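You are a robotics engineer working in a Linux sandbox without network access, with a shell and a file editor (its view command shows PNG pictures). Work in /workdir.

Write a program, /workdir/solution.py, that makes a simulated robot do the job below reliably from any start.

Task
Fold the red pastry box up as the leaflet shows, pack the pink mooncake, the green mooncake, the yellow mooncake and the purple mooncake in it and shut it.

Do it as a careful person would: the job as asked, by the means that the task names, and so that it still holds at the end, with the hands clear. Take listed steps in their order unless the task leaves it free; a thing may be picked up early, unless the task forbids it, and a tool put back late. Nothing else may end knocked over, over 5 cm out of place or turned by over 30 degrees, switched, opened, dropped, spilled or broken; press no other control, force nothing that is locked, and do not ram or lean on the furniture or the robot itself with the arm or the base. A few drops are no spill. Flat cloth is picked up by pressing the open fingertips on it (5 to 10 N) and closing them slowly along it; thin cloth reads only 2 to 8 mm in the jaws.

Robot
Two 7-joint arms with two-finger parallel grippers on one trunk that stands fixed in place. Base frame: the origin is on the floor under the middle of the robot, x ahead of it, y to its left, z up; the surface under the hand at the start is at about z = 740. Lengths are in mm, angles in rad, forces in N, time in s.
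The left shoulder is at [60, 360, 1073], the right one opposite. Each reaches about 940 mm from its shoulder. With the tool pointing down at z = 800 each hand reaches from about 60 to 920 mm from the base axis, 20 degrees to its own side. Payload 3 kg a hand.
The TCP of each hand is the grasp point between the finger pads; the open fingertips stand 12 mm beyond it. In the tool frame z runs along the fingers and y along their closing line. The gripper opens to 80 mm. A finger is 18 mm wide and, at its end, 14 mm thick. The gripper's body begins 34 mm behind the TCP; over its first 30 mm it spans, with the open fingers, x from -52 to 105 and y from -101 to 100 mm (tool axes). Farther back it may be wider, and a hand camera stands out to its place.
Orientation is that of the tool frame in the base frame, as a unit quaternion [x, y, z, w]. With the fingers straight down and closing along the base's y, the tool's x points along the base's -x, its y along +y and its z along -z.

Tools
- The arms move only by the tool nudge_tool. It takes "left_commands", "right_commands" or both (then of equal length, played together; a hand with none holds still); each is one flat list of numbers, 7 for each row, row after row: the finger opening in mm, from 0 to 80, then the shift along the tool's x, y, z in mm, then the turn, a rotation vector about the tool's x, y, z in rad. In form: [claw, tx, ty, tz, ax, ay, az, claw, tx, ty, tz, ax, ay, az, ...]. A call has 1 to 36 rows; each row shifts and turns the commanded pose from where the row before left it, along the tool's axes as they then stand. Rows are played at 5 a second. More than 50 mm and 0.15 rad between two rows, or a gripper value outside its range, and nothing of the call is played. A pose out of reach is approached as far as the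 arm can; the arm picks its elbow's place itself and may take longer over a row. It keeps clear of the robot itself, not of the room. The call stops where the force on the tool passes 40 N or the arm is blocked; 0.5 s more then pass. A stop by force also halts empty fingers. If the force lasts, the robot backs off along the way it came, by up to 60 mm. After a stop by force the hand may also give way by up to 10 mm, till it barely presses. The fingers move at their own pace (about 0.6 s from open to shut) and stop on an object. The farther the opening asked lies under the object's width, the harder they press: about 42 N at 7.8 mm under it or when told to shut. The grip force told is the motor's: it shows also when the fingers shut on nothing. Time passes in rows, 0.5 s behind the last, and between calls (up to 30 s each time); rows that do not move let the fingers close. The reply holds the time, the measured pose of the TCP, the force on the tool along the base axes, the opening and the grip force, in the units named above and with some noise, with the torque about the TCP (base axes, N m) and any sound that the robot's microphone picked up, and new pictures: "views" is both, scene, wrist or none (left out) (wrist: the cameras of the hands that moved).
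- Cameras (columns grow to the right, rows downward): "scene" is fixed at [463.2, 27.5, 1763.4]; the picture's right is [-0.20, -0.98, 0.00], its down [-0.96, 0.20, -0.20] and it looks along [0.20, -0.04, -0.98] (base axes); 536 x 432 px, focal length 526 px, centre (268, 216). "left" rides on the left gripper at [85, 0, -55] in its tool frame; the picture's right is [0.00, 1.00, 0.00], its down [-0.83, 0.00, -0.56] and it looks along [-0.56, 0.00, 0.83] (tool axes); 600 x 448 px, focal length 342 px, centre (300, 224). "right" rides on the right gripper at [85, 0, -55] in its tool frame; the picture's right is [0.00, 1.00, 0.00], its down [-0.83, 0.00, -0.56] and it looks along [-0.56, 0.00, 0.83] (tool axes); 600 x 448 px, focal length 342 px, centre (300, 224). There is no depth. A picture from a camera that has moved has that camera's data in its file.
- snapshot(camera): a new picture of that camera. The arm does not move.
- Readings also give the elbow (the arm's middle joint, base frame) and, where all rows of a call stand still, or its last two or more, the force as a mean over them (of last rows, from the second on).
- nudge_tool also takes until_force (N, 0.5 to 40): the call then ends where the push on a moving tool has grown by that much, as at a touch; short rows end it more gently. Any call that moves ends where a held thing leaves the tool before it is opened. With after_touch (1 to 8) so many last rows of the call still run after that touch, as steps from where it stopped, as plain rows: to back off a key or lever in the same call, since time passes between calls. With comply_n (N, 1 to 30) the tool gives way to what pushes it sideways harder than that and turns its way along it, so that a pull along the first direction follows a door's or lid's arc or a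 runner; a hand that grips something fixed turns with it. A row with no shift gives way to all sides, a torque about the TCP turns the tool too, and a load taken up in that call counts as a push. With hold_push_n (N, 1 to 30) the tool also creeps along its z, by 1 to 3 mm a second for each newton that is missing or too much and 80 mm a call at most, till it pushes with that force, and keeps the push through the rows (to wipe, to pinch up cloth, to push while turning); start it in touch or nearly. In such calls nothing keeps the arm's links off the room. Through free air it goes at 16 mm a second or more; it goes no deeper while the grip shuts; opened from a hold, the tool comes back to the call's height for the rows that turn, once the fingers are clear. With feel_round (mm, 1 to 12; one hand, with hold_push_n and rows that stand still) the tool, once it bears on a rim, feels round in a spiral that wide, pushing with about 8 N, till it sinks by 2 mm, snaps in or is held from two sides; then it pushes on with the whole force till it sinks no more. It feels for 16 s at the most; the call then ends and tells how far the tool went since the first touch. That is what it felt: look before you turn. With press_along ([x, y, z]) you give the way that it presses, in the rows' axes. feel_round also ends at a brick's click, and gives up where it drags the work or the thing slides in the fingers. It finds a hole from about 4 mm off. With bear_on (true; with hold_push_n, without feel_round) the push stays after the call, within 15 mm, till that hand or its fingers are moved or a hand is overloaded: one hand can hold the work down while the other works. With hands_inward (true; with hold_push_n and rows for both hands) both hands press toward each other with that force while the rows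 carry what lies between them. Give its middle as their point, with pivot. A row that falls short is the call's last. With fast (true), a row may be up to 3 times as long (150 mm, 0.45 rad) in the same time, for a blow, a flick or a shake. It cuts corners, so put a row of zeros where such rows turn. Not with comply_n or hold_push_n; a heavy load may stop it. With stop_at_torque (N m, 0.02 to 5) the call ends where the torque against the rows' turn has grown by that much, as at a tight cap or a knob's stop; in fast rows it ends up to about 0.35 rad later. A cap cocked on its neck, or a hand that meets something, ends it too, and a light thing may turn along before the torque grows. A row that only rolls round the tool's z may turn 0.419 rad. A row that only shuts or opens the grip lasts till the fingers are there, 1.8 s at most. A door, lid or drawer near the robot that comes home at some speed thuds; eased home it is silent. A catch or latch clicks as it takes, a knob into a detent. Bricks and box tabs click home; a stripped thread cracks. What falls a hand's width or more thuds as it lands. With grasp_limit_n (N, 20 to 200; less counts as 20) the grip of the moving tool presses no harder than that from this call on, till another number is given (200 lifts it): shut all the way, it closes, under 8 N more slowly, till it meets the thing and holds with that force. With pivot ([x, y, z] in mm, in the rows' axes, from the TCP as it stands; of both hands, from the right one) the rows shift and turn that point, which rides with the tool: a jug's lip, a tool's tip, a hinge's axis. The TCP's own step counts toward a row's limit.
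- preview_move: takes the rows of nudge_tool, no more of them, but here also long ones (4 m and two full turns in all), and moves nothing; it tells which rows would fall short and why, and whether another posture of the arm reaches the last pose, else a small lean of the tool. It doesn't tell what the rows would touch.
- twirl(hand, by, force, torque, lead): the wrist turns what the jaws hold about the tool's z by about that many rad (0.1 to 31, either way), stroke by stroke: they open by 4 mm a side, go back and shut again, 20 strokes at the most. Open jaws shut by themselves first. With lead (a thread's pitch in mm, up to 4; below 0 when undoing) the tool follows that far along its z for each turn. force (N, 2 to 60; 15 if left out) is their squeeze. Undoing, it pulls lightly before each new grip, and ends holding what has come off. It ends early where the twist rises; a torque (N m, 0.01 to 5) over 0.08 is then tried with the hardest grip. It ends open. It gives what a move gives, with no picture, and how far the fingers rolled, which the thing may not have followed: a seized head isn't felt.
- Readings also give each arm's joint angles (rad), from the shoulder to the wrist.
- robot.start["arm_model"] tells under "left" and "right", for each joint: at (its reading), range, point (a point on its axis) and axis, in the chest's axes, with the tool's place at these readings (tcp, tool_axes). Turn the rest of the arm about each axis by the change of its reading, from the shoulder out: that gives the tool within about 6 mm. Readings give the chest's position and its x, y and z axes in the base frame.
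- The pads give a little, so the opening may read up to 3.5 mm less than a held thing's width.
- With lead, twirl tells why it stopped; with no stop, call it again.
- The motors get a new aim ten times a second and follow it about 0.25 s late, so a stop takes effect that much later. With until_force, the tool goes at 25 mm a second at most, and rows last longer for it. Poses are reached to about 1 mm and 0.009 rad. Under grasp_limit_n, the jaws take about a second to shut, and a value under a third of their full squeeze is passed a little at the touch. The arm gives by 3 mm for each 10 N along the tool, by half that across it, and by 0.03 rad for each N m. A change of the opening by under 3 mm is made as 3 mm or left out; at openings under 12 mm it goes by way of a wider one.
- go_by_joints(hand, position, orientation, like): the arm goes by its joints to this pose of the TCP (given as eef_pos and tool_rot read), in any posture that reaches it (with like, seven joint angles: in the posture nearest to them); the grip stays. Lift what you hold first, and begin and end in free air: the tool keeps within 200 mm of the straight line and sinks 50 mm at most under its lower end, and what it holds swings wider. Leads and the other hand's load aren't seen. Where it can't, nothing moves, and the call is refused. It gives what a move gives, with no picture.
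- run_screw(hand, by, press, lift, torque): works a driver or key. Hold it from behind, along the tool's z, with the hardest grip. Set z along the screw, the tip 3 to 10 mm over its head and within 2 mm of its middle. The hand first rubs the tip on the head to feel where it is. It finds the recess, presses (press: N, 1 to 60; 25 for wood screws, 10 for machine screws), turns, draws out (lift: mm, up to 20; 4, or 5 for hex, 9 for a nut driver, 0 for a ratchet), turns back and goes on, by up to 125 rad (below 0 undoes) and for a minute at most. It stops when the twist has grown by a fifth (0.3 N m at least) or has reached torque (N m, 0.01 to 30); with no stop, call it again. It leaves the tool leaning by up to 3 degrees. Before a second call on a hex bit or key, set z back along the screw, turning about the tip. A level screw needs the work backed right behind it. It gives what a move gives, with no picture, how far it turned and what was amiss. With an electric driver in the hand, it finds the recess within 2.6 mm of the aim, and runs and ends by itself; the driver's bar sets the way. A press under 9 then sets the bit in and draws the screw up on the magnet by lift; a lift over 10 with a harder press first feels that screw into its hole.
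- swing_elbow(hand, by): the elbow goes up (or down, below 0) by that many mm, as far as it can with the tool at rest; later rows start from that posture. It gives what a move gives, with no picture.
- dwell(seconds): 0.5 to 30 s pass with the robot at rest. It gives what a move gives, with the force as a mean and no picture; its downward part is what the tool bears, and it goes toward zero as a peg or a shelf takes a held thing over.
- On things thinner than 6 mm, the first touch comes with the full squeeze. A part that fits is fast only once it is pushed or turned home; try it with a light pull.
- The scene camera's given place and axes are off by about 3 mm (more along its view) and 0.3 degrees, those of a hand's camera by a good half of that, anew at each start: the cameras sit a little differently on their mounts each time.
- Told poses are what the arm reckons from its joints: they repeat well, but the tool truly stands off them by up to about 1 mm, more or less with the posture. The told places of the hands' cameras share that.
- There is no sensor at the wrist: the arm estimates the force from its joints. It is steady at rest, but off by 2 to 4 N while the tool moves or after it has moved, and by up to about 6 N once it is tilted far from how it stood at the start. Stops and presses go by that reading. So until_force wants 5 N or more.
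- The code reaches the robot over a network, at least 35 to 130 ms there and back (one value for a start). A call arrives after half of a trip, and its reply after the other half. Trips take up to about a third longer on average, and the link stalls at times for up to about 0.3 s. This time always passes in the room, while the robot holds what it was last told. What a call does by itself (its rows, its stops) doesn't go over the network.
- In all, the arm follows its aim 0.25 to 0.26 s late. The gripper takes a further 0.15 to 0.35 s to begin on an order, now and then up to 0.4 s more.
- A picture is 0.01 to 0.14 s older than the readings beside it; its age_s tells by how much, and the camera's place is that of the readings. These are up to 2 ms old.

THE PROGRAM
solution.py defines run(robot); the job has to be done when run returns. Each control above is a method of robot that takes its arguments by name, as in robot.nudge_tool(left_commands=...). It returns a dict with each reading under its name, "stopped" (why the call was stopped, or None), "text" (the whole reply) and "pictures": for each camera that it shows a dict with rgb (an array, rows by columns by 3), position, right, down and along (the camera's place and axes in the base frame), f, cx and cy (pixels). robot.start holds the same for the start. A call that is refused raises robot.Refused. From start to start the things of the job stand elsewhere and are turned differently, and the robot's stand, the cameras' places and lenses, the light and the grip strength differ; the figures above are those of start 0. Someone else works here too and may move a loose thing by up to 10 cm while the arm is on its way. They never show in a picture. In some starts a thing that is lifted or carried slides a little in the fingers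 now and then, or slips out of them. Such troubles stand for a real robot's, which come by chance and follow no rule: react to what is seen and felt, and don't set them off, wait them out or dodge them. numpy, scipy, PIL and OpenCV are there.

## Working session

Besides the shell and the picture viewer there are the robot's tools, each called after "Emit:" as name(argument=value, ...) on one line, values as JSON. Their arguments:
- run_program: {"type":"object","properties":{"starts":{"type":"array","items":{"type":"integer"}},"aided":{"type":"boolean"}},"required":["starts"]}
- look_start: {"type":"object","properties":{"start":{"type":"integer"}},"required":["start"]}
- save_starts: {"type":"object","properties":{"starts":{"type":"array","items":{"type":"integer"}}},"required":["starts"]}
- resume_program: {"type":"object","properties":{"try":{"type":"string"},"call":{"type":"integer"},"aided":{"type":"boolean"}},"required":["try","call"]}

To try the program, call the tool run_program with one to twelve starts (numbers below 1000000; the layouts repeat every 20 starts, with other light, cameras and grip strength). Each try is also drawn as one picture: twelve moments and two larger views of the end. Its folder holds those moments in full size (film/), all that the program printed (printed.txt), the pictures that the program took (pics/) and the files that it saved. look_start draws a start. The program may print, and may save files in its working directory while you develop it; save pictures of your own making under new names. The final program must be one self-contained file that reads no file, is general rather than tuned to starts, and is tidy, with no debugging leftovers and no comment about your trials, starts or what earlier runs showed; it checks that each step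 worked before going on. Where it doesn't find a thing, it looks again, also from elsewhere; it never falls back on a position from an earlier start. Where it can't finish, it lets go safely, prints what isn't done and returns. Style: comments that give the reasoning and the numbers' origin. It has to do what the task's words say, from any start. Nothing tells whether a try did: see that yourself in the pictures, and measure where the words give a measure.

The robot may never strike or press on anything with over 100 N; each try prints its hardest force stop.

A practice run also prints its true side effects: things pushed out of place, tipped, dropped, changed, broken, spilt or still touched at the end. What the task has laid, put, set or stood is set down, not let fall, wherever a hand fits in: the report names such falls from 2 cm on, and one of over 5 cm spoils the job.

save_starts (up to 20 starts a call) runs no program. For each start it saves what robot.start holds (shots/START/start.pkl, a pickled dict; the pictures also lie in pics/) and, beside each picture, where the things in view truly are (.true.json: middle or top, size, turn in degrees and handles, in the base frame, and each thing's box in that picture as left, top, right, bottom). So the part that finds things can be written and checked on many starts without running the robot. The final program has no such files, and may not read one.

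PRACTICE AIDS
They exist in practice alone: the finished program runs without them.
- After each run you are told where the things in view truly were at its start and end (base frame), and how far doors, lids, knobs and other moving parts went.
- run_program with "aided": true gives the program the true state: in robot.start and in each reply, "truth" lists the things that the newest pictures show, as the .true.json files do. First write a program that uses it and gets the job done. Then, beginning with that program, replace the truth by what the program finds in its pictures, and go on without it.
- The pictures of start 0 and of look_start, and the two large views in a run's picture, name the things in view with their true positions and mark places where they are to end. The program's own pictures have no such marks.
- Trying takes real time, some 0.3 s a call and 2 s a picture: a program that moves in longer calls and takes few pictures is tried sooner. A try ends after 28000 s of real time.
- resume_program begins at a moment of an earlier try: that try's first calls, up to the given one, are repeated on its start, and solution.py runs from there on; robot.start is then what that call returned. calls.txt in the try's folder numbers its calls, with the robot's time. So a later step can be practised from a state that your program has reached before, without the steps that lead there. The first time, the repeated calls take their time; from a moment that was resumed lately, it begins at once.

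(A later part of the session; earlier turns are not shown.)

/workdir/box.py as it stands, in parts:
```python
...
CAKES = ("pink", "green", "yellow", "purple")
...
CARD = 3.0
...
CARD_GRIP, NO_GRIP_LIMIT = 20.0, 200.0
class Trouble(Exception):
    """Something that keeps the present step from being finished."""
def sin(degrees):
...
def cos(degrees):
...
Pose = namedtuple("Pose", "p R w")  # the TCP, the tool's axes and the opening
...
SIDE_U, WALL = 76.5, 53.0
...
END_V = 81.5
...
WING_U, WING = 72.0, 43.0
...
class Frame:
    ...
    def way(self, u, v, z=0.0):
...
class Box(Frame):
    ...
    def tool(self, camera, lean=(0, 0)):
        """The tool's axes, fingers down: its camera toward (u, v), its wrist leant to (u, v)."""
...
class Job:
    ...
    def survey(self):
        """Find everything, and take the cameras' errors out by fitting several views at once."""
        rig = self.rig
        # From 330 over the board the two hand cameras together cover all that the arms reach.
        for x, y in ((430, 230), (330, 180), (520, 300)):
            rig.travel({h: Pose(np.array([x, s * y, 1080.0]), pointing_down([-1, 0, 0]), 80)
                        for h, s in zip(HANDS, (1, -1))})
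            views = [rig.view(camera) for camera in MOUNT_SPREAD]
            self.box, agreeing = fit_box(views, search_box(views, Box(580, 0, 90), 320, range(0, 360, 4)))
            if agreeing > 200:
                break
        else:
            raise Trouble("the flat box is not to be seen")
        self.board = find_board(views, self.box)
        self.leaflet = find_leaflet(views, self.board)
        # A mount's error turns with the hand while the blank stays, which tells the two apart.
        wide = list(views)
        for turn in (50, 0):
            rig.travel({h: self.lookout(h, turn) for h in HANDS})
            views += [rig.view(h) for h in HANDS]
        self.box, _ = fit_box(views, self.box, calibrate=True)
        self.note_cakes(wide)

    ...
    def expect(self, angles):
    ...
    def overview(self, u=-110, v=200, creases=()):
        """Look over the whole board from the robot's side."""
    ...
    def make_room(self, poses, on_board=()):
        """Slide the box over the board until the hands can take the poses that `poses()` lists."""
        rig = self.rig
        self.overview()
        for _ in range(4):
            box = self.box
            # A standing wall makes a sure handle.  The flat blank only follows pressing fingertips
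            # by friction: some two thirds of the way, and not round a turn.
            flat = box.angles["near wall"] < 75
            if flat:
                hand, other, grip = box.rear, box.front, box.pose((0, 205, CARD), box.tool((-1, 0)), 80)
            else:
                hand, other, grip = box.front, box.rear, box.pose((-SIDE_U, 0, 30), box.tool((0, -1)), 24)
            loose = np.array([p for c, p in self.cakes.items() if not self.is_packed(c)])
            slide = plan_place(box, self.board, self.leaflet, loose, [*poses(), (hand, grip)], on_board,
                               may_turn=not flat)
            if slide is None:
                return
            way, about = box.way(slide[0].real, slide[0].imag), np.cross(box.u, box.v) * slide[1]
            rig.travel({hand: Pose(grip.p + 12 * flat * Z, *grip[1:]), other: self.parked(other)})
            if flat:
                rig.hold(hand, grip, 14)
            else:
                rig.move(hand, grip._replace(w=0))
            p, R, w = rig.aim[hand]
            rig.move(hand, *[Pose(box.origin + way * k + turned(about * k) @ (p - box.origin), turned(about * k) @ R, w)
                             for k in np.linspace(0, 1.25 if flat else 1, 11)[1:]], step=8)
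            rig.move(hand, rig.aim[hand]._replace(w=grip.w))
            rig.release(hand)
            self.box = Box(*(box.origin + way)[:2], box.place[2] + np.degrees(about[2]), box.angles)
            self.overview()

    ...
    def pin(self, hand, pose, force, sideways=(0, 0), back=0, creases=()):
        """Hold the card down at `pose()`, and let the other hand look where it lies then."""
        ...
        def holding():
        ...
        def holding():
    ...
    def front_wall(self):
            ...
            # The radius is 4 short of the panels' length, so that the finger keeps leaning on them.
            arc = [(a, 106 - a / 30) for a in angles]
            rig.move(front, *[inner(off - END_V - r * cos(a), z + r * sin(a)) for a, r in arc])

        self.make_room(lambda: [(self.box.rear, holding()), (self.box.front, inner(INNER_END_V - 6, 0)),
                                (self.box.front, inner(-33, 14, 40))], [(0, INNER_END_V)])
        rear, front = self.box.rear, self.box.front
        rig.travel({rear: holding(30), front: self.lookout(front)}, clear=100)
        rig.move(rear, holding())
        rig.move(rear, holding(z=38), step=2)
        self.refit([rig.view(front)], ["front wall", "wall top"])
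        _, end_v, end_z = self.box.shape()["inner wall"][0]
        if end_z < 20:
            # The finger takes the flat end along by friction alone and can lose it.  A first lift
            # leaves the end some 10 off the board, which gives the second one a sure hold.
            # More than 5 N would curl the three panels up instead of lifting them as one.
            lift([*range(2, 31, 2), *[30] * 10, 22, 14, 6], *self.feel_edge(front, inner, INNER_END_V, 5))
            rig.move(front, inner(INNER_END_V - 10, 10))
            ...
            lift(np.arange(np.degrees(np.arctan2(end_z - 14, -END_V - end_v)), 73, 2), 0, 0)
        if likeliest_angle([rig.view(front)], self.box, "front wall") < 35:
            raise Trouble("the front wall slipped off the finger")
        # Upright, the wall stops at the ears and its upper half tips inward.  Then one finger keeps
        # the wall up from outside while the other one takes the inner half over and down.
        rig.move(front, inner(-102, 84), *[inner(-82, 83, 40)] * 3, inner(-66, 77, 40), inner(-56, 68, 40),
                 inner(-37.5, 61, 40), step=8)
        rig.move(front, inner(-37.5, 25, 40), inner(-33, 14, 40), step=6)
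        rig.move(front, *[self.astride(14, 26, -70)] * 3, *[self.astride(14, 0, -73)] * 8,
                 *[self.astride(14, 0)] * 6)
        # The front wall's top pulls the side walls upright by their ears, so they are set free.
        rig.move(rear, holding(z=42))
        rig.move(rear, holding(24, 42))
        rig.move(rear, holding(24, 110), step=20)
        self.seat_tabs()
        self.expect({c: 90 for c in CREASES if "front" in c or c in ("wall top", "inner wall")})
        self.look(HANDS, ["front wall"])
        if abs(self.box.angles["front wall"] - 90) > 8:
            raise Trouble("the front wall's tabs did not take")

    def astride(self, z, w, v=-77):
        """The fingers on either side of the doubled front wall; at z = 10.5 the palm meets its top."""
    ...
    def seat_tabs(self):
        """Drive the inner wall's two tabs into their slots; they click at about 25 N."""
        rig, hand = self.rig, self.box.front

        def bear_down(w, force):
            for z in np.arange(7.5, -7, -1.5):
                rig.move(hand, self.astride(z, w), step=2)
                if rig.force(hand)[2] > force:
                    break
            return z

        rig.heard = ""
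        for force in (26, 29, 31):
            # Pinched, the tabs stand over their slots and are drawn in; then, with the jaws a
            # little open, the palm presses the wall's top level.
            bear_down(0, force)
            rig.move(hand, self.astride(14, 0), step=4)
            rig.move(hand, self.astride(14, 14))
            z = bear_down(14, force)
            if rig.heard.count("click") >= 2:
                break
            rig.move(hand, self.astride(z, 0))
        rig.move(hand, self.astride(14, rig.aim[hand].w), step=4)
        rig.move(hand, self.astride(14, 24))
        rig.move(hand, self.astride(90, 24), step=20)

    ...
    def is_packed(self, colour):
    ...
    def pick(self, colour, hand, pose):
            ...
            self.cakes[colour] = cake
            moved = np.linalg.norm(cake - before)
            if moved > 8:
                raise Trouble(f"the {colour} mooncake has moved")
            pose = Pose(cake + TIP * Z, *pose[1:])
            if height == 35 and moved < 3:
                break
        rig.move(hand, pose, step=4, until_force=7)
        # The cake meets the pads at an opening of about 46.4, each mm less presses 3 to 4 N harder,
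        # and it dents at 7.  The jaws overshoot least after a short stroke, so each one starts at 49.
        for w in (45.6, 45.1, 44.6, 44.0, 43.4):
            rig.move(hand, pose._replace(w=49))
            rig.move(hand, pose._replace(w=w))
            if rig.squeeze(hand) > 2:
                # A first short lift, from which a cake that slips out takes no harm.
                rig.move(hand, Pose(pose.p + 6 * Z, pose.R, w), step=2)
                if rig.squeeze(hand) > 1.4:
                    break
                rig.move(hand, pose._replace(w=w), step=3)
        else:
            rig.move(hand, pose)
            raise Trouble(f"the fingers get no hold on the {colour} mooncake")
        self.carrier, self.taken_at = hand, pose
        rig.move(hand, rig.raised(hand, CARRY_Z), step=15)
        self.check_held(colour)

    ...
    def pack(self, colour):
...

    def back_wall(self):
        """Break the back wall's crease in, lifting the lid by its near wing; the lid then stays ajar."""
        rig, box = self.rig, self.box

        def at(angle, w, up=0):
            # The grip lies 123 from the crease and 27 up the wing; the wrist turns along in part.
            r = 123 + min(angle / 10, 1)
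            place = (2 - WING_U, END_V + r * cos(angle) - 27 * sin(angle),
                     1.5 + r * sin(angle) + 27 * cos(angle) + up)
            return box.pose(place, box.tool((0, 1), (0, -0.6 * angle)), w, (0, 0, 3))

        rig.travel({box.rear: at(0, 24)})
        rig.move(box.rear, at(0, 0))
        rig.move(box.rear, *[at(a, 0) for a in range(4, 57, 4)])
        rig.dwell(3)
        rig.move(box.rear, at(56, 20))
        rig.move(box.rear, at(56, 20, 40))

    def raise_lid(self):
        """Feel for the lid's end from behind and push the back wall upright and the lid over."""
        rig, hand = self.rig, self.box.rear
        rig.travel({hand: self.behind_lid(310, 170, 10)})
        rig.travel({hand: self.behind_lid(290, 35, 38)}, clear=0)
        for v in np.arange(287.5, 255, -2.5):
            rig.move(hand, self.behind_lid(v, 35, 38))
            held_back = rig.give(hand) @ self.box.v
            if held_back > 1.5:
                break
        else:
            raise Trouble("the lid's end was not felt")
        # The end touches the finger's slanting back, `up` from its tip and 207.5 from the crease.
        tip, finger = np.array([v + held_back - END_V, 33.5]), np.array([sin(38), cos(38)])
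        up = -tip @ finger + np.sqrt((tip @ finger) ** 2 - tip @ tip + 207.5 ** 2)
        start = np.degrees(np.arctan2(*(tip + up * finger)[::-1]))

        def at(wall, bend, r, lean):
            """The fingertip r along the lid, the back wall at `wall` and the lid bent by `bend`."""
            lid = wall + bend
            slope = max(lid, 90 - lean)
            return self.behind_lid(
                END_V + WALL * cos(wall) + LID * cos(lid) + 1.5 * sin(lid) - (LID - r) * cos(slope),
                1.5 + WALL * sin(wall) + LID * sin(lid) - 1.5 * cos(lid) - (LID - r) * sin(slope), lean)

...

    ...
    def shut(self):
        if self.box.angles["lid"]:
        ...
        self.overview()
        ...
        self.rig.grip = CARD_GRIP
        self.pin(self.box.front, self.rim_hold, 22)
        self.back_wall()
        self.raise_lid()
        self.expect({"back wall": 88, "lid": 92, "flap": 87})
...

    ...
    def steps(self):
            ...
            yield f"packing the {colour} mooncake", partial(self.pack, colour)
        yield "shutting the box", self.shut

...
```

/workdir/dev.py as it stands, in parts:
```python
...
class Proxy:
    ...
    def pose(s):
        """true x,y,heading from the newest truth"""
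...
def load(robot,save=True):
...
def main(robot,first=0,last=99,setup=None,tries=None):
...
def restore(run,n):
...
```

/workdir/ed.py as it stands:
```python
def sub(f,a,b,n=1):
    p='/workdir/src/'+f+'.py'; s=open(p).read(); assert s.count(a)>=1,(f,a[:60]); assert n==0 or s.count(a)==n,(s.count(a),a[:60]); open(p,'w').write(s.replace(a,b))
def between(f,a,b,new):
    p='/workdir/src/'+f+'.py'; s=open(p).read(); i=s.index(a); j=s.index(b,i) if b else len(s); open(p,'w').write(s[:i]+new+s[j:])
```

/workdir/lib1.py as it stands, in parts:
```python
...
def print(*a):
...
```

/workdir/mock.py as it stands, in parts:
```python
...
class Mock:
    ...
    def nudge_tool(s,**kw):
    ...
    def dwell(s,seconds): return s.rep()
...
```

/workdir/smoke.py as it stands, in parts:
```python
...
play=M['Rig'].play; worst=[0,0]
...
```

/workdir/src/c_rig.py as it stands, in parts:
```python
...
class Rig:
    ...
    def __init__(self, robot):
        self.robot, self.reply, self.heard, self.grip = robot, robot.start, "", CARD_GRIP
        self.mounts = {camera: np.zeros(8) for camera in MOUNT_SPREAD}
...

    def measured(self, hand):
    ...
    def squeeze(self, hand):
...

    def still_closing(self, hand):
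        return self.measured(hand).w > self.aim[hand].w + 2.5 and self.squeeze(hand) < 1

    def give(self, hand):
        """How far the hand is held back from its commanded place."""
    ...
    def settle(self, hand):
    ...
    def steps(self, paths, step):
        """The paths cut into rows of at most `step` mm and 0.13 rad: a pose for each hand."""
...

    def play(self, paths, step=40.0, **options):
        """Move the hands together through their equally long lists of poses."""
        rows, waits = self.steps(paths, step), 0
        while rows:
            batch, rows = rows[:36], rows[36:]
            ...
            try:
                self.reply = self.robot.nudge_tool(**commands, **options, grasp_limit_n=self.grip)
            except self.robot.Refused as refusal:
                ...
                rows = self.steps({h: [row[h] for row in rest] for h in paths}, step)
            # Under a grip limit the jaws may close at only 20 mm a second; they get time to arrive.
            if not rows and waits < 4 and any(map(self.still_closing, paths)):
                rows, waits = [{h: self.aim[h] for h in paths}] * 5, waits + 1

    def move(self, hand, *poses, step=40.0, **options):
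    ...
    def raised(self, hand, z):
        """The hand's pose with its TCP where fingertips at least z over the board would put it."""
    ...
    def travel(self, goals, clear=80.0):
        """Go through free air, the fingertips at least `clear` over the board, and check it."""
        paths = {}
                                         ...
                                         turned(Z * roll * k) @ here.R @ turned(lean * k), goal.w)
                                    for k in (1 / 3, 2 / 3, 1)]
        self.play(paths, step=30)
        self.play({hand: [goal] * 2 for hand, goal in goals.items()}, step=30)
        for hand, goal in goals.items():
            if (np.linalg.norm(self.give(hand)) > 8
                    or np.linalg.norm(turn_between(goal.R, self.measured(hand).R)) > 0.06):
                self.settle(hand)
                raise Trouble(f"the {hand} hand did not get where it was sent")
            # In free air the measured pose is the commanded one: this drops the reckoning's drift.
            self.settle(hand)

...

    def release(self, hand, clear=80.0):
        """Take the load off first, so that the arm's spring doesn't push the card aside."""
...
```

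```bash
cd /workdir && for r in runs/070* runs/071* runs/074* runs/076*; do echo -n "$(basename $r): "; grep -E "^[0-9]+ pick<pack" $r/log.txt | grep -E " w[0-9]" | sed -E 's/^[0-9]+ pick<pack:([0-9]+) t[0-9]+ ([lr]) e[^ ]* F[^ ]* w([^ ]*).*/\1 \2 \3/' | awk '{printf "%s%s:%s ", $2, substr($1,3), $3}'; echo; done; grep -n "rig.move(hand, pose._replace(w=w))\|6 \* Z\|CARRY_Z), step=15" box.py; python3 - <<'EOF'
import json,glob
S=set()
for f in glob.glob('/workdir/shots/*/pics/*scene*.true.json')+glob.glob('/workdir/shots/*/*scene*.true.json'):
    d=json.load(open(f)); d=d if isinstance(d,list) else d.get('things',d)
    for t in d:
        if 'mooncake' in t['name']: S.add((t['name'][:6],tuple(t['size'])))
print(S)
EOF
```

```text
070_start5: l51:43.2/16.0 l57:43.2/15.6 l57:43.2/16.5 r51:45.6/1.2 r57:45.6/1.3 r57:45.6/1.4 l51:43.4/16.6 l57:43.0/15.9 l57:43.0/15.8 r51:46.3/1.0 r51:46.1/2.4 r57:46.1/1.8 r57:46.1/1.9 
070_start9: l51:44.8/5.7 l57:44.8/5.5 l57:44.8/6.1 r51:45.8/2.8 r57:45.8/2.6 r57:45.8/2.9 l51:46.0/0.6 l51:45.6/2.0 l57:45.6/1.4 l57:45.6/2.1 r51:44.8/5.7 r57:44.8/5.4 r57:44.8/5.5 
071_start0: l57:44.5/5.7 l63:44.5/5.9 l63:44.5/5.1 r57:44.8/5.5 r63:44.8/4.9 r63:44.8/5.0 l56:51.5/0.0 l57:46.0/1.6 l63:46.0/1.9 l63:46.0/2.2 r57:44.8/1.3 r63:44.8/1.1 
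071_start1: l57:45.1/4.5 l63:45.1/4.6 l63:45.1/4.1 r57:44.4/4.1 r63:44.4/3.4 r63:44.4/3.7 l57:45.1/4.0 l63:45.1/4.5 l63:45.1/4.9 r57:45.8/0.6 r57:45.5/1.5 r63:45.5/1.6 r63:45.5/1.6 
071_start2: l57:46.2/0.8 l57:45.9/1.8 l63:45.9/1.8 l63:45.9/1.3 r57:43.2/14.3 r63:43.2/15.1 r63:43.2/14.5 l57:46.2/1.7 l63:46.2/1.5 l63:46.2/2.0 r57:42.9/15.3 r63:42.9/15.2 r63:42.9/15.5 
071_start4: l57:46.2/1.5 l63:46.2/0.8 l57:46.4/1.0 l57:46.2/1.7 l63:46.2/2.1 l63:46.2/2.2 r57:43.0/13.8 r63:43.0/13.7 r63:43.0/14.0 l57:43.3/14.6 l63:43.3/14.6 l63:43.3/15.0 r57:42.8/13.7 r57:43.3/14.8 r63:46.0/0.7 r57:46.2/0.8 r57:45.6/1.4 r63:45.6/0.8 r63:45.6/1.4 
074_start13: l64:44.8/4.9 l67:44.8/4.6 l75:44.8/4.1 r64:46.0/1.0 r64:45.4/2.1 r67:45.4/1.8 r75:45.4/1.7 l64:44.8/4.9 l67:44.8/4.3 l75:44.8/4.3 r64:45.8/1.1 r64:45.2/1.8 r64:45.0/2.9 r67:45.0/2.6 r75:45.0/2.4 
074_start14: l64:44.8/4.4 l67:44.8/4.7 l75:44.8/4.7 r64:44.2/4.1 r67:44.2/4.1 r75:44.2/3.8 l64:44.8/4.5 l67:44.8/4.3 l75:44.8/4.6 r64:40.9/19.6 r64:44.5/0.7 r64:43.1/4.1 r67:43.1/4.1 r75:43.1/4.4 
074_start19: l64:45.1/4.0 l67:45.9/1.3 l70:45.9/1.5 l64:45.6/1.5 l64:45.5/2.3 l67:45.5/1.8 l75:45.5/1.9 r64:43.1/14.8 r67:43.0/14.5 r75:43.0/14.8 l64:46.3/1.6 l64:46.2/1.5 l64:45.8/3.0 l67:45.8/3.4 l75:45.8/3.4 r64:43.7/16.0 r67:43.5/15.9 r75:43.5/15.6 
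074_start6: l64:45.1/5.6 l67:45.1/5.3 l75:45.1/5.1 r64:44.5/8.2 r67:44.5/8.0 r75:44.5/7.9 l64:44.8/5.2 l67:44.8/4.5 l75:44.8/4.4 r64:44.8/4.7 r67:44.8/5.0 r75:44.8/4.7 
074_start7: l64:44.7/2.6 l67:44.7/3.5 l75:44.7/2.8 r64:42.9/14.8 r67:42.9/14.2 r75:42.9/14.5 l64:44.7/3.0 l67:44.7/2.9 l75:44.7/3.2 r64:45.0/2.9 r67:45.0/2.4 r75:45.0/2.7 
074_start8: l64:44.2/4.6 l67:44.2/4.5 l75:44.2/4.2 r64:45.9/2.2 r67:45.9/1.9 r75:45.9/2.3 l64:44.6/5.1 l67:44.6/4.6 l75:44.6/5.0 r64:44.6/4.7 r67:44.6/4.6 r75:44.6/5.3 
076_start110: 
076_start111: l72:44.8/4.7 l75:44.8/4.3 l83:44.8/5.2 r72:42.4/19.8 r75:46.0/2.2 r72:42.4/19.9 r75:43.6/21.2 r72:42.4/19.9 r75:42.8/19.1 r72:42.4/19.8 r75:55.6/0.0 r75:44.8/4.3 r83:44.8/4.5 l72:44.8/4.6 l75:44.8/4.8 l83:44.8/4.9 r72:44.8/4.4 r75:44.8/4.1 r83:44.8/4.8 
076_start112: l72:46.1/1.0 l72:46.1/2.7 l75:46.1/2.5 l83:46.1/2.3 l71:49.0/0.6 l72:45.7/7.4 l75:45.7/0.7 l78:45.7/1.2 l72:44.6/4.8 l75:44.6/4.7 l83:44.6/4.5 l72:46.4/1.4 l72:45.0/8.2 l75:42.1/18.1 l75:45.7/1.1 l72:45.0/2.2 l75:45.0/2.6 l83:45.0/2.9 l72:42.5/19.8 l75:42.5/19.7 l72:45.0/4.6 l75:45.0/4.7 l83:45.0/5.0 
076_start115: l72:44.9/5.0 l75:44.9/4.1 l83:44.9/4.6 r72:44.9/4.8 r75:44.9/4.3 r83:44.9/4.9 l72:44.9/4.5 l75:44.9/5.3 l83:44.9/4.7 r72:41.5/18.1 r72:45.3/0.9 r72:44.9/1.2 r72:44.4/2.0 r72:43.5/4.9 r75:43.5/5.1 r75:43.5/5.1 r83:43.5/5.2 
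076_start117: l72:42.4/19.3 l75:42.6/20.2 l72:46.0/0.9 l72:45.6/1.4 l72:45.4/2.5 l75:45.6/2.6 l83:45.6/3.0 r72:42.6/20.9 r78:42.0/18.3 r72:45.4/1.0 r72:45.1/2.2 r75:45.1/2.1 r83:45.1/2.0 l72:45.4/2.3 l72:45.1/1.5 l72:43.0/4.0 l75:43.0/3.9 l83:43.0/4.5 r72:42.0/18.6 r78:46.0/2.1 r72:45.4/1.6 r72:45.1/2.8 r75:45.1/2.6 r83:45.1/2.5 
1272:            rig.move(hand, pose._replace(w=w))
1275:                rig.move(hand, Pose(pose.p + 6 * Z, pose.R, w), step=2)
1283:        rig.move(hand, rig.raised(hand, CARRY_Z), step=15)
{('pink m', (47.0, 47.0, 22.0)), ('purple', (47.0, 47.0, 22.0)), ('green ', (47.0, 47.0, 22.0)), ('yellow', (47.0, 47.0, 22.0))}
```

```bash
cd /workdir && cat > solution.py <<'EOF'
import numpy as np
def run(robot):
    f=open('log.txt','w')
    def go(w,n=1,dz=0,**k):
        row=[w,0,0,dz,0,0,0]*n
        r=robot.nudge_tool(left_commands=row,right_commands=row,**k)
        return r['left_width'],r['right_width']
    for lim in ({}, {'grasp_limit_n':200}):
        for S in (48.6,49,50,51,52,55,64):
            o=[]
            for i in range(4):
                go(70,**lim); a=go(S,**lim); b=go(45.6,**lim); c=go(45.6,3,0.5*(-1)**i,**lim)
                o+=['%.1f>%.1f>%.1f'%(a[h],b[h],c[h]) for h in (0,1)]
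            print(len(lim),S,' '.join(o),file=f,flush=True)
EOF
```

```text
(no output)
```

Emit:
run_program(starts=[111])

```text
start 111: the program ran to its end; ended at 264 s after 224 calls; force stops 0; side effects: none; picture: runs/077_start111/film.png
truly, at the start (base frame, mm): red pastry box middle [592.0, 276.0, 750.0], turned 179.0 degrees; pink mooncake middle [494.0, 531.0, 760.0], turned -163.0 degrees; red pastry box inside top [592.0, 274.0, 752.0], turned 179.0 degrees; green mooncake middle [595.0, -204.0, 759.0], turned 23.0 degrees; yellow mooncake middle [735.0, 465.0, 760.0], turned -164.0 degrees; purple mooncake middle [749.0, -154.0, 759.0], turned 172.0 degrees; red pastry box lid flap middle [587.0, -34.0, 750.0], turned to 0.0 degrees (shut 90.0, open 0.0); red pastry box wall top middle [594.0, 414.0, 750.0], turned to 0.0 degrees (shut 90.0, open 0.0); red pastry box inner wall middle [594.0, 443.0, 750.0], turned to 0.0 degrees (shut 90.0, open 0.0); red pastry box lid middle [588.0, 64.0, 750.0], turned to 0.0 degrees (shut 90.0, open 0.0); red pastry box front wall middle [593.0, 384.0, 750.0], turned to -0.0 degrees (shut 90.0, open 0.0); red pastry box right front ear middle [490.0, 385.0, 750.0], turned to -0.0 degrees (shut 90.0, open 0.0); red pastry box left lid wing middle [681.0, 59.0, 750.0], turned to 0.0 degrees (shut 90.0, open 0.0); red pastry box right lid wing middle [496.0, 62.0, 750.0], turned to 0.0 degrees (shut 90.0, open 0.0); red pastry box left front ear middle [696.0, 381.0, 750.0], turned to -0.0 degrees (shut 90.0, open 0.0); red pastry box right side middle [489.0, 277.0, 750.0], turned to -0.0 degrees (shut 90.0, open 0.0)
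truly, at the end (base frame, mm): red pastry box middle [592.0, 276.0, 750.0], turned 179.0 degrees; pink mooncake middle [494.0, 531.0, 760.0], turned -163.0 degrees; red pastry box inside top [592.0, 274.0, 752.0], turned 179.0 degrees; green mooncake middle [595.0, -204.0, 759.0], turned 23.0 degrees; yellow mooncake middle [735.0, 465.0, 760.0], turned -164.0 degrees; purple mooncake middle [749.0, -154.0, 759.0], turned 172.0 degrees; red pastry box lid flap middle [587.0, -34.0, 750.0], turned to 0.0 degrees (shut 90.0, open 0.0); red pastry box wall top middle [594.0, 414.0, 750.0], turned to 0.0 degrees (shut 90.0, open 0.0); red pastry box inner wall middle [594.0, 443.0, 750.0], turned to 0.0 degrees (shut 90.0, open 0.0); red pastry box lid middle [588.0, 64.0, 750.0], turned to 0.0 degrees (shut 90.0, open 0.0); red pastry box front wall middle [593.0, 384.0, 750.0], turned to -0.0 degrees (shut 90.0, open 0.0); red pastry box right front ear middle [490.0, 385.0, 750.0], turned to -0.0 degrees (shut 90.0, open 0.0); red pastry box left lid wing middle [681.0, 59.0, 750.0], turned to 0.0 degrees (shut 90.0, open 0.0); red pastry box right lid wing middle [496.0, 62.0, 750.0], turned to 0.0 degrees (shut 90.0, open 0.0); red pastry box left front ear middle [696.0, 381.0, 750.0], turned to -0.0 degrees (shut 90.0, open 0.0); red pastry box right side middle [489.0, 277.0, 750.0], turned to -0.0 degrees (shut 90.0, open 0.0)
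truly, parts that move: red pastry box lid flap turns from 90 (shut) to 0 (open) degrees: 0 at the start, 0 to 0 on the way, 0 at the end; red pastry box wall top turns from 90 (shut) to 0 (open) degrees: 0 at the start, 0 to 0 on the way, 0 at the end; red pastry box inner wall turns from 90 (shut) to 0 (open) degrees: 0 at the start, 0 to 0 on the way, 0 at the end; red pastry box lid turns from 90 (shut) to 0 (open) degrees: 0 at the start, 0 to 0 on the way, 0 at the end; red pastry box front wall turns from 90 (shut) to 0 (open) degrees: -0 at the start, -0 to -0 on the way, -0 at the end; red pastry box right front ear turns from 90 (shut) to 0 (open) degrees: -0 at the start, -0 to -0 on the way, -0 at the end; red pastry box left lid wing turns from 90 (shut) to 0 (open) degrees: 0 at the start, 0 to 0 on the way, 0 at the end; red pastry box right lid wing turns from 90 (shut) to 0 (open) degrees: 0 at the start, 0 to 0 on the way, 0 at the end
```

```bash
cd /workdir && cat $(ls -d runs/*/ | tail -1)log.txt
```

```text
0 48.6 48.8>46.0>46.0 48.8>46.0>46.0 48.8>46.0>46.0 48.8>46.0>46.0 48.8>46.0>46.0 48.8>46.0>46.0 48.8>46.0>46.0 48.8>46.0>46.0
0 49 48.8>46.0>46.0 48.8>46.0>46.0 48.8>46.0>46.0 48.8>46.0>46.0 48.8>46.0>46.0 48.8>46.0>46.0 48.8>46.0>46.0 48.8>46.0>46.0
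0 50 50.0>46.0>46.0 50.0>46.0>46.0 50.0>46.0>46.0 50.0>46.0>46.0 50.0>46.0>46.0 50.0>46.0>46.0 50.0>46.0>46.0 50.0>46.0>46.0
0 51 51.2>46.0>46.0 51.2>46.0>46.0 51.2>46.0>46.0 51.2>46.0>46.0 51.2>46.0>46.0 51.2>46.0>46.0 51.2>46.0>46.0 51.2>46.0>46.0
0 52 52.0>46.0>46.0 52.0>46.0>46.0 52.0>46.0>46.0 52.0>46.0>46.0 52.0>46.0>46.0 52.0>46.0>46.0 52.0>46.0>46.0 52.0>46.0>46.0
0 55 55.2>46.0>46.0 55.2>46.0>46.0 55.2>46.0>46.0 55.2>46.0>46.0 55.2>46.0>46.0 55.2>46.0>46.0 55.2>46.0>46.0 55.2>46.0>46.0
0 64 64.0>46.0>46.0 64.0>46.0>46.0 64.0>46.0>46.0 64.0>46.0>46.0 64.0>46.0>46.0 64.0>46.0>46.0 64.0>46.0>46.0 64.0>46.0>46.0
1 48.6 48.8>46.0>46.0 48.8>46.0>46.0 48.8>46.0>46.0 48.8>46.0>46.0 48.8>46.0>46.0 48.8>46.0>46.0 48.8>46.0>46.0 48.8>46.0>46.0
1 49 48.8>46.0>46.0 48.8>46.0>46.0 48.8>46.0>46.0 48.8>46.0>46.0 48.8>46.0>46.0 48.8>46.0>46.0 48.8>46.0>46.0 48.8>46.0>46.0
1 50 50.0>46.0>46.0 50.0>46.0>46.0 50.0>46.0>46.0 50.0>46.0>46.0 50.0>46.0>46.0 50.0>46.0>46.0 50.0>46.0>46.0 50.0>46.0>46.0
1 51 51.2>46.0>46.0 51.2>46.0>46.0 51.2>46.0>46.0 51.2>46.0>46.0 51.2>46.0>46.0 51.2>46.0>46.0 51.2>46.0>46.0 51.2>46.0>46.0
1 52 52.0>46.0>46.0 52.0>46.0>46.0 52.0>46.0>46.0 52.0>46.0>46.0 52.0>46.0>46.0 52.0>46.0>46.0 52.0>46.0>46.0 52.0>46.0>46.0
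1 55 55.2>46.0>46.0 55.2>46.0>46.0 55.2>46.0>46.0 55.2>46.0>46.0 55.2>46.0>46.0 55.2>46.0>46.0 55.2>46.0>46.0 55.2>46.0>46.0
1 64 64.0>46.0>46.0 64.0>46.0>46.0 64.0>46.0>46.0 64.0>46.0>46.0 64.0>46.0>46.0 64.0>46.0>46.0 64.0>46.0>46.0 64.0>46.0>46.0
```

```bash
cd /workdir && grep -E "pick<pack:1267|STEP 1[1-4]" runs/076_start111/log.txt | cut -c1-60; cat > solution.py <<'EOF'
import numpy as np
def run(robot):
    f=open('log.txt','w')
    def go(h,w,n=1,dz=0,az=0,**k):
        r=robot.nudge_tool(**{h+'_commands':[w,0,0,dz,0,0,az]*n},**k)
        return r[h+'_width'],r[h+'_grasp_force']
    o=[]
    for w in np.arange(47.2,44.9,-0.2):
        go('left',52); o.append('%.1f:%.1f'%(w,go('left',float(w))[0]))
    print(*o,file=f,flush=True)
    h='right'
    for k in range(9):
        o=[]
        for w in np.arange(47.6,44,-0.3):
            go(h,51); a=go(h,float(w)); o.append('%.1f:%.1f/%.1f'%(w,*a))
            if a[1]>3.5: 
                o.append('then %.1f/%.1f'%go(h,float(w),5)); break
        print(k,*[x for x in o if not x.endswith(('/0.0','/0.1','/0.2'))],file=f,flush=True)
        go(h,60); go(h,60,1,0,0.1)
EOF
```

```text
STEP 11 packing the pink mooncake call 351
364 pick<pack:1267 t668 l e0,0,0 F1,1,0 | 
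STEP 12 packing the green mooncake call 381
394 pick<pack:1267 t705 r e-1,-1,-1 F4,3,0 | 
416 pick<pack:1267 t735 r e-1,0,0 F0,1,-1 | 
438 pick<pack:1267 t765 r e0,0,0 F0,2,-2 | 
460 pick<pack:1267 t795 r e-1,0,0 F1,2,0 | 
STEP 13 packing the yellow mooncake call 478
491 pick<pack:1267 t838 l e0,0,-1 F0,0,-1 | 
STEP 14 packing the purple mooncake call 510
523 pick<pack:1267 t877 r e-1,0,0 F0,3,-2 | 
```

Emit:
resume_program(try="076_start111", call=394)

```text
start 111: the program ran to its end; ended at 844 s after 115 calls; force stops 0; side effects: none; picture: runs/078_start111/film.png
truly, at the start (base frame, mm): red pastry box middle [592.0, 276.0, 750.0], turned 179.0 degrees; pink mooncake middle [494.0, 531.0, 760.0], turned -163.0 degrees; red pastry box inside top [592.0, 274.0, 752.0], turned 179.0 degrees; green mooncake middle [595.0, -204.0, 759.0], turned 23.0 degrees; yellow mooncake middle [735.0, 465.0, 760.0], turned -164.0 degrees; purple mooncake middle [749.0, -154.0, 759.0], turned 172.0 degrees; red pastry box lid flap middle [587.0, -34.0, 750.0], turned to 0.0 degrees (shut 90.0, open 0.0); red pastry box wall top middle [594.0, 414.0, 750.0], turned to 0.0 degrees (shut 90.0, open 0.0); red pastry box inner wall middle [594.0, 443.0, 750.0], turned to 0.0 degrees (shut 90.0, open 0.0); red pastry box lid middle [588.0, 64.0, 750.0], turned to 0.0 degrees (shut 90.0, open 0.0); red pastry box front wall middle [593.0, 384.0, 750.0], turned to -0.0 degrees (shut 90.0, open 0.0); red pastry box right front ear middle [490.0, 385.0, 750.0], turned to -0.0 degrees (shut 90.0, open 0.0); red pastry box left lid wing middle [681.0, 59.0, 750.0], turned to 0.0 degrees (shut 90.0, open 0.0); red pastry box right lid wing middle [496.0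, 62.0, 750.0], turned to 0.0 degrees (shut 90.0, open 0.0); red pastry box left front ear middle [696.0, 381.0, 750.0], turned to -0.0 degrees (shut 90.0, open 0.0); red pastry box right side middle [489.0, 277.0, 750.0], turned to -0.0 degrees (shut 90.0, open 0.0)
truly, at the end (base frame, mm): red pastry box middle [518.0, 209.0, 750.0], turned 178.0 degrees; pink mooncake middle [547.0, 232.0, 763.0], turned 170.0 degrees; red pastry box inside top [518.0, 207.0, 752.0], turned 178.0 degrees; green mooncake middle [591.0, -207.0, 758.0], turned 25.0 degrees; yellow mooncake middle [736.0, 465.0, 760.0], turned -164.0 degrees; purple mooncake middle [754.0, -153.0, 758.0], turned 170.0 degrees; red pastry box lid flap middle [509.0, -86.0, 771.0], turned to 72.4 degrees (shut 90.0, open 0.0); red pastry box left lid wing middle [581.0, -8.0, 771.0], turned to 97.0 degrees (shut 90.0, open 0.0); red pastry box lid middle [512.0, -3.0, 750.0], turned to -0.0 degrees (shut 90.0, open 0.0); red pastry box right lid wing middle [442.0, -4.0, 771.0], turned to 96.2 degrees (shut 90.0, open 0.0); red pastry box back wall middle [515.0, 100.0, 750.0], turned to 0.0 degrees (shut 90.0, open 0.0); red pastry box left back ear middle [562.0, 130.0, 776.0], turned to 91.6 degrees (shut 90.0, open 0.0); red pastry box right back ear middle [469.0, 133.0, 777.0], turned to 93.2 degrees (shut 90.0, open 0.0); red pastry box wall top middle [520.0, 287.0, 804.0], turned to 89.9 degrees (shut 90.0, open 0.0); red pastry box right front ear middle [473.0, 288.0, 777.0], turned to 89.6 degrees (shut 90.0, open 0.0); red pastry box front wall middle [520.0, 290.0, 777.0], turned to 89.5 degrees (shut 90.0, open 0.0)
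truly, parts that move: red pastry box lid flap turns from 90 (shut) to 0 (open) degrees: 0 at the start, -0.1 to 127.9 on the way, 72.4 at the end; red pastry box wall top turns from 90 (shut) to 0 (open) degrees: 0 at the start, -0.1 to 97.8 on the way, 89.9 at the end; red pastry box inner wall turns from 90 (shut) to 0 (open) degrees: 0 at the start, 0 to 106.6 on the way, 89.3 at the end; red pastry box lid turns from 90 (shut) to 0 (open) degrees: 0 at the start, -2 to 1.2 on the way, -0 at the end; red pastry box front wall turns from 90 (shut) to 0 (open) degrees: -0 at the start, -2.1 to 90.7 on the way, 89.5 at the end; red pastry box right front ear turns from 90 (shut) to 0 (open) degrees: -0 at the start, -50 to 144.4 on the way, 89.6 at the end; red pastry box left lid wing turns from 90 (shut) to 0 (open) degrees: 0 at the start, 0 to 165.7 on the way, 97 at the end; red pastry box right lid wing turns from 90 (shut) to 0 (open) degrees: 0 at the start, 0 to 163.9 on the way, 96.2 at the end
```

```bash
cd /workdir && cat $(ls -d runs/*/ | tail -1)log.txt
```

```text
47.2:46.8 47.0:46.8 46.8:46.8 46.6:46.8 46.4:46.8 46.2:45.6 46.0:45.6 45.8:45.6 45.6:45.6 45.4:45.6 45.2:44.8 45.0:44.8
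0 46.4:46.4/1.4 46.1:45.2/4.1 then 45.2/4.2
1 46.1:46.4/0.3 45.8:46.0/1.6 45.5:44.8/4.3 then 44.8/4.4
2 47.3:47.2/0.7 47.0:47.2/0.3 46.7:46.8/1.3 46.4:45.6/3.9 then 45.6/3.9
3 47.6:47.6/0.5 47.3:46.4/3.7 then 46.4/3.0
4 47.6:47.6/1.0 47.3:46.4/3.7 then 46.4/4.1
5 47.6:47.6/0.8 47.3:43.6/16.5 then 47.2/1.0
6 47.6:48.0/1.0 47.3:47.6/2.1 47.0:47.2/2.8 46.7:47.2/2.5 46.4:46.4/4.8 then 46.4/5.1
7 47.6:44.8/19.9
8 47.6:44.8/20.7 then 48.0/0.5
```

```bash
cd /workdir && for r in runs/071* runs/074* runs/076_start117; do echo -n "$(basename $r): "; awk '/^STEP 15/{p=1} p' $r/log.txt | grep -E "back_wall|raise_lid" | grep -oE "(BW|LID)=[-0-9]+" | head -9 | tr '\n' ' '; echo; done; grep -B3 -A1 PRINT runs/076_start112/log.txt | cut -c1-170 | head -8; W=150 ./st 076_start117 15 70 | tail -52 | grep -v "raise_lid<shut:1378"
```

```text
071_start0: BW=14 LID=-3 LID=9 LID=49 BW=91 
071_start1: LID=-2 BW=15 LID=10 LID=49 BW=90 
071_start2: LID=-3 BW=15 LID=13 LID=48 BW=91 
071_start4: LID=-4 BW=16 LID=9 LID=49 BW=91 
074_start13: BW=15 LID=-3 LID=11 LID=49 BW=91 
074_start14: BW=15 LID=-3 LID=11 LID=50 BW=90 
074_start19: BW=15 LID=-3 LID=13 LID=48 BW=91 
074_start6: LID=-4 BW=16 LID=10 LID=51 BW=90 
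074_start7: LID=-2 BW=15 LID=8 LID=48 BW=91 
074_start8: LID=-3 BW=15 LID=8 LID=47 BW=90 
076_start117: LID=-2 BW=15 LID=9 LID=48 BW=91 
146 travel<feel_edge:623 t292 l e-1,-1,0 F2,0,2 (r e1,1,5 F-3,-4,10 | 
147 travel<feel_edge:624 t293 l e-1,0,0 F0,-2,1 (r e1,1,5 F-2,-2,9 | 
148 feel_edge<front_wall:936 t295 l e0,0,2 F0,2,1 w9.7/0.0 stops so far=1, the hardest at 40 N stopped in row 5 (left hand)=the force on the tool passed its limit at 40 N
PRINT the front wall: stopped in row 5 (left hand): the force on the tool passed its limit at 40 N (the readings are from after the stop); the commanded pose is now the m
149 let_go:1462 t296 l e-1,1,0 F0,7,0 w22.7/0.1 (r e3,-3,1 F-1,-8,1 stops so far=1, the hardest at 40 N | box=480,177,751,181,t0
--
457 pick<pack:1275 t825 l e-1,-1,0 F0,-1,0 w42.5/19.7 stops so far=1, the hardest at 40 N | pu=635,0,766,t0
458 pick<pack:1283 t826 l e-1,0,0 F0,0,-1 stops so far=1, the hardest at 40 N | pu=635,0,760,t0
/workdir/runs/076_start117
STEP 15 shutting the box call 489
490 travel<overview:623 t815 l e0,0,0 F1,2,1 r e1,0,0 F-2,-1,0 | 
491 travel<overview:624 t816 l e0,0,0 F1,1,1 r e0,0,0 F-1,-1,0 | 
FIT moved 0.2 err -0.0,-1.4,0.1 
494 travel<pin:623 t821 l e-1,2,0 F0,0,1 w58.8/0.0 r e0,0,0 F-1,-1,1 | 
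495 travel<pin:624 t822 l e0,1,0 F0,1,0 w58.8/0.0 r e-1,0,0 F1,-1,0 | 
496 hold<pin:636 t823 l e1,0,0 F0,1,1 w58.8/0.0 | 
497 hold<pin:639 t824 l e1,-1,5 F0,2,14 w58.8/0.1 | 
498 hold<pin:641 t825 l e1,-2,8 F-3,1,22 w58.8/0.0 | 
FIT moved 0.8 err -0.1,-0.6,-0.0 
500 travel<back_wall:623 t827 (l e1,-2,8 F-3,1,23 r e-1,0,0 F0,-1,0 w31.9/0.1 | 
501 travel<back_wall:623 t829 (l e1,-2,8 F-3,1,22 r e-1,0,0 F0,-1,0 | 
502 travel<back_wall:624 t830 (l e1,-2,8 F-3,1,22 r e-1,0,0 F0,0,0 | 
503 back_wall<shut:1366 t832 (l e1,-2,8 F-2,1,22 r e-1,-1,1 F-2,-1,-1 w2.9/30.3 | rW=90
504 back_wall<shut:1367 t835 (l e2,-1,8 F0,2,21 r e0,-2,1 F-2,-5,-2 w2.9/18.5 | IW=88 WT=91 LID=-2 box=481,23,752,186,t1
505 dwell<back_wall:554 t839 (l e2,-1,8 F0,2,21 | 
506 back_wall<shut:1369 t840 (l e2,-1,8 F0,1,21 r e0,0,0 F-1,-2,-2 | BW=15 box=480,23,750,186,t0
507 back_wall<shut:1370 t841 (l e2,-1,8 F0,1,22 r e0,0,0 F-2,-2,-2 | 
508 travel<raise_lid:623 t843 (l e2,-1,8 F1,1,22 r e0,0,1 F-1,1,-1 | 
509 travel<raise_lid:624 t844 (l e2,-2,8 F1,1,21 r e0,0,0 F0,0,-1 | 
510 travel<raise_lid:623 t846 (l e2,-1,8 F1,2,21 r e0,1,0 F1,-1,0 | 
511 travel<raise_lid:624 t847 (l e2,-1,8 F1,1,22 r e0,1,0 F0,-1,0 | 
521 raise_lid<shut:1397 t858 (l e1,-2,8 F1,0,21 r e0,-1,1 F1,-3,-1 | IW=84 WT=95 LID=9
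522 raise_lid<shut:1399 t862 (l e1,-2,8 F1,0,22 r e0,-1,2 F1,-3,1 | LID=48 BW=91
523 lower_lid<shut:1420 t865 (l e2,-2,8 F1,0,20 r e0,-1,1 F2,-2,0 | 
524 lower_lid<shut:1421 t866 (l e2,-2,8 F1,0,19 r e0,-1,2 F0,0,2 | 
525 lower_lid<shut:1422 t869 (l e1,-2,8 F0,0,19 r e0,0,0 F2,-3,2 | LID=55
526 lower_lid<shut:1423 t871 l e0,0,0 F2,1,0 w58.8/0.1 | 
527 lower_lid<shut:1424 t873 r e0,-1,0 F2,-1,1 w79.8/0.7 | LID=68 box=480,27,750,186,t0 pi=503,54,763,t0 gr=510,0,763,t0 ye=450,48,763,t0 pu=456,-7,76
528 lower_lid<shut:1426 t876 l e0,0,0 F1,4,0 w58.8/0.1 | FL=116
529 lower_lid<shut:1427 t878 l e0,0,0 F1,2,0 w58.8/0.0 r e1,-1,0 F0,-2,2 | FL=113 LID=76
530 lower_lid<shut:1429 t879 r e1,-1,1 F1,-4,4 | FL=117 LID=81 BW=88
531 lower_lid<shut:1430 t882 l e0,0,1 F0,0,0 w58.8/0.1 | FL=95
532 lower_lid<shut:1431 t884 r e0,-1,0 F0,-1,2 | FL=88 LID=92
533 dwell<lower_lid:554 t888 | 
534 lower_lid<shut:1433 t890 r e0,0,0 F0,0,-1 | 
535 lower_lid<shut:1434 t892 r e1,0,1 F0,0,-1 | 
536 dwell<shut:554 t898 | 
537 travel<look:623 t902 l e1,-1,-1 F1,1,-1 r e0,-1,0 F0,0,0 | 
538 travel<look:624 t903 l e1,0,-1 F1,1,-1 r e0,-1,0 F0,0,0 | 
FIT moved 4.3 err 0.0,-0.3,-0.1 lid 90(92)
DONE
```

```bash
cd /workdir && cat > /tmp/e2.py <<'EOF'
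from ed import *
# --- rig: the grip limit only while card is pinched
sub('c_rig','''        rows, waits = self.steps(paths, step), 0
''','''        rows = self.steps(paths, step)
''')
sub('c_rig','''            # Under a grip limit the jaws may close at only 20 mm a second; they get time to arrive.
            if not rows and waits < 4 and any(map(self.still_closing, paths)):
                rows, waits = [{h: self.aim[h] for h in paths}] * 5, waits + 1
''','')
sub('c_rig','''    def still_closing(self, hand):
        return self.measured(hand).w > self.aim[hand].w + 2.5 and self.squeeze(hand) < 1

''','')
sub('c_rig','''                                    for k in (1 / 3, 2 / 3, 1)]
        self.play(paths, step=30)
        self.play({hand: [goal] * 2 for hand, goal in goals.items()}, step=30)
''','''                                    for k in (1 / 3, 2 / 3, 1)] + [goal] * 2
        self.play(paths, step=30, grasp_limit_n=NO_GRIP_LIMIT)
''')
sub('c_rig','''self.robot, self.reply, self.heard, self.grip = robot, robot.start, "", CARD_GRIP''','''self.robot, self.reply, self.heard = robot, robot.start, ""''')
sub('c_rig',''', **options, grasp_limit_n=self.grip)''',''', **options)''')
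sub('c_rig','''    def release(self, hand, clear=80.0):''','''    def pinch(self, hand, thickness=CARD):
        """Shut the jaws lightly on card.  Under a grip limit they may take seconds to get there."""
        for _ in range(8):
            self.move(hand, *[self.aim[hand]._replace(w=0)] * 3, grasp_limit_n=CARD_GRIP)
            if self.squeeze(hand) > CARD_GRIP / 2 and self.measured(hand).w < thickness + 1.5:
                break
        if abs(self.measured(hand).w - thickness) > 1.5:
            raise Trouble("the jaws did not get hold of the card")

    def release(self, hand, clear=80.0):''')
sub('e_job','''                rig.move(hand, grip._replace(w=0))
''','''                rig.pinch(hand)
''')
sub('e_job','''        rig.move(rear, holding())
''','''        rig.pinch(rear)
''')
sub('e_job','''        rig.move(front, *[self.astride(14, 26, -70)] * 3, *[self.astride(14, 0, -73)] * 8,
                 *[self.astride(14, 0)] * 6)
''','''        # The outer finger stays on the wall while the inner one comes back to it.
        rig.move(front, *[self.astride(14, w, w / 2 - 83) for w in (26, 19, 12) for _ in range(3)])
        rig.pinch(front, 3 * CARD)
''')
sub('e_job','''            bear_down(0, force)
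            rig.move(hand, self.astride(14, 0), step=4)
            rig.move(hand, self.astride(14, 14))
            z = bear_down(14, force)
            if rig.heard.count("click") >= 2:
                break
            rig.move(hand, self.astride(z, 0))
        rig.move(hand, self.astride(14, rig.aim[hand].w), step=4)
        rig.move(hand, self.astride(14, 24))
''','''            rig.pinch(hand, 3 * CARD)
            bear_down(0, force)
            rig.move(hand, self.astride(14, 14))
            bear_down(14, force)
            if rig.heard.count("click") >= 2:
                break
        rig.move(hand, self.astride(14, 24))
''')
sub('e_job','''                    break
            return z
''','''                    break
            rig.move(hand, self.astride(14, w), step=4)
''')
sub('f_pack','''        rig = self.rig
        # Under a grip limit the jaws close in steps of 3, too coarse for a cake.
        rig.grip = NO_GRIP_LIMIT
''','''        rig = self.rig
''')
between('f_pack','''        # The cake meets the pads at an opening''','''        self.carrier, self.taken_at = hand, pose''','''        # A cake dents at 7 N, and the jaws press with 20 once they are asked for 1 mm less than they
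        # meet.  So the opening comes down by 0.3 at a time, each time in a stroke long enough to be
        # made as asked.  It begins at 48.6, since a cake that is met askew is wider than its 47.
        for w in np.arange(48.6, 42, -0.3):
            rig.move(hand, pose._replace(w=w + 4), pose._replace(w=w))
            if 2 < rig.squeeze(hand) < 10:
                # A first short lift, from which a cake that slips out takes no harm.
                rig.move(hand, Pose(pose.p + 6 * Z, pose.R, w), step=2)
                if 1.4 < rig.squeeze(hand) < 10:
                    break
                rig.move(hand, pose._replace(w=w), step=3)
        else:
            rig.move(hand, pose)
            raise Trouble(f"the fingers get no hold on the {colour} mooncake")
''')
between('f_pack','''    def back_wall(self):''','''    def raise_lid(self):''','''    def wall_hold(self, w=0, z=43):
        """The front hand round the near wall's rim, leaning out of the other hand's way."""
        return self.box.pose((-SIDE_U, 10, z), self.box.tool((0, -1), (0, -40)), w, (0, 0, 6))

    def back_wall(self):
        """Break the back wall's crease in, lifting the lid by its near wing; the lid then stays ajar."""
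        rig = self.rig

        def at(angle, w, up=0):
            # The grip lies 123 from the crease and 27 up the wing; the wrist turns along in part.
            r = 123 + min(angle / 10, 1)
            place = (2 - WING_U, END_V + r * cos(angle) - 27 * sin(angle),
                     1.5 + r * sin(angle) + 27 * cos(angle) + up)
            return self.box.pose(place, self.box.tool((0, 1), (0, -0.6 * angle)), w, (0, 0, 3))

        self.overview(creases=["back wall"])
        for colour in CAKES:
            if not self.is_packed(colour):
                self.pack(colour)
        rear, front, now = self.box.rear, self.box.front, self.box.angles["back wall"]
        # The crease is stiff enough to tip the whole tray up, so the tray is held down beside it.
        rig.travel({front: self.wall_hold(30), rear: at(now, 24)}, clear=100)
        rig.pinch(front)
        rig.move(front, self.wall_hold(z=37), step=2)
        rig.pinch(rear)
        rig.move(rear, *[at(a, 0) for a in np.linspace(now, 56, 15)])
        rig.dwell(3)
        rig.move(rear, at(56, 20))
        rig.move(rear, at(56, 20, 40))
        self.unpinch(front)
        self.expect({"back wall": 18})
        self.overview(creases=["back wall"])
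        if self.box.angles["back wall"] < 8:
            raise Trouble("the back wall does not stay up")

''')
between('f_pack','''        self.overview()
        for colour in CAKES:
            if not self.is_packed(colour):
                self.pack(colour)
        self.rig.grip''','''        self.raise_lid()''','''        self.pin(self.box.front, self.rim_hold, 22)
''')
sub('f_pack','''        yield "shutting the box", self.shut''','''        yield "the back wall", self.back_wall
        yield "shutting the lid", self.shut''')
sub('f_pack','''        self.unpinch(front)
''','''        rig.unpinch(front)
''')
sub('c_rig','''    def release(self, hand, clear=80.0):''','''    def unpinch(self, hand):
        """Take the load off, since the arm would spring once the card is free, then open and rise."""
        self.settle(hand)
        self.move(hand, self.aim[hand])
        self.move(hand, self.aim[hand]._replace(w=24))
        self.move(hand, self.raised(hand, 105), step=20)

    def release(self, hand, clear=80.0):''')
EOF
python3 /tmp/e2.py && python3 - <<'EOF'
import sys; sys.path.insert(0,'/workdir')
from ed import *
# the commanded pose must really be moved to the measured one, not just be renamed
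sub('c_rig','''        self.settle(hand)
        self.move(hand, self.aim[hand])
        self.move(hand, self.aim[hand]._replace(w=24))
''','''        self.move(hand, self.aim[hand]._replace(p=self.measured(hand).p - 0.3 * Z), step=4)
        self.move(hand, self.aim[hand]._replace(w=24))
''')
sub('e_job','''        rig.move(rear, holding(z=42))
        rig.move(rear, holding(24, 42))
        rig.move(rear, holding(24, 110), step=20)
''','''        rig.unpinch(rear)
''')
EOF
./mk; grep -n "pinch\|squeeze" smoke.py mock.py | head; cat > solution.py <<'EOF'
import sys; sys.path.insert(0,'/workdir')
import dev
def run(robot): dev.main(robot,15,setup=dev.restore('076_start115',470))
EOF
```

```text
smoke.py:14:M["Rig"].squeeze=lambda s,h:3; M["Rig"].view=lambda s,c:None; M['Rig'].force=lambda s,h:Z*20
```

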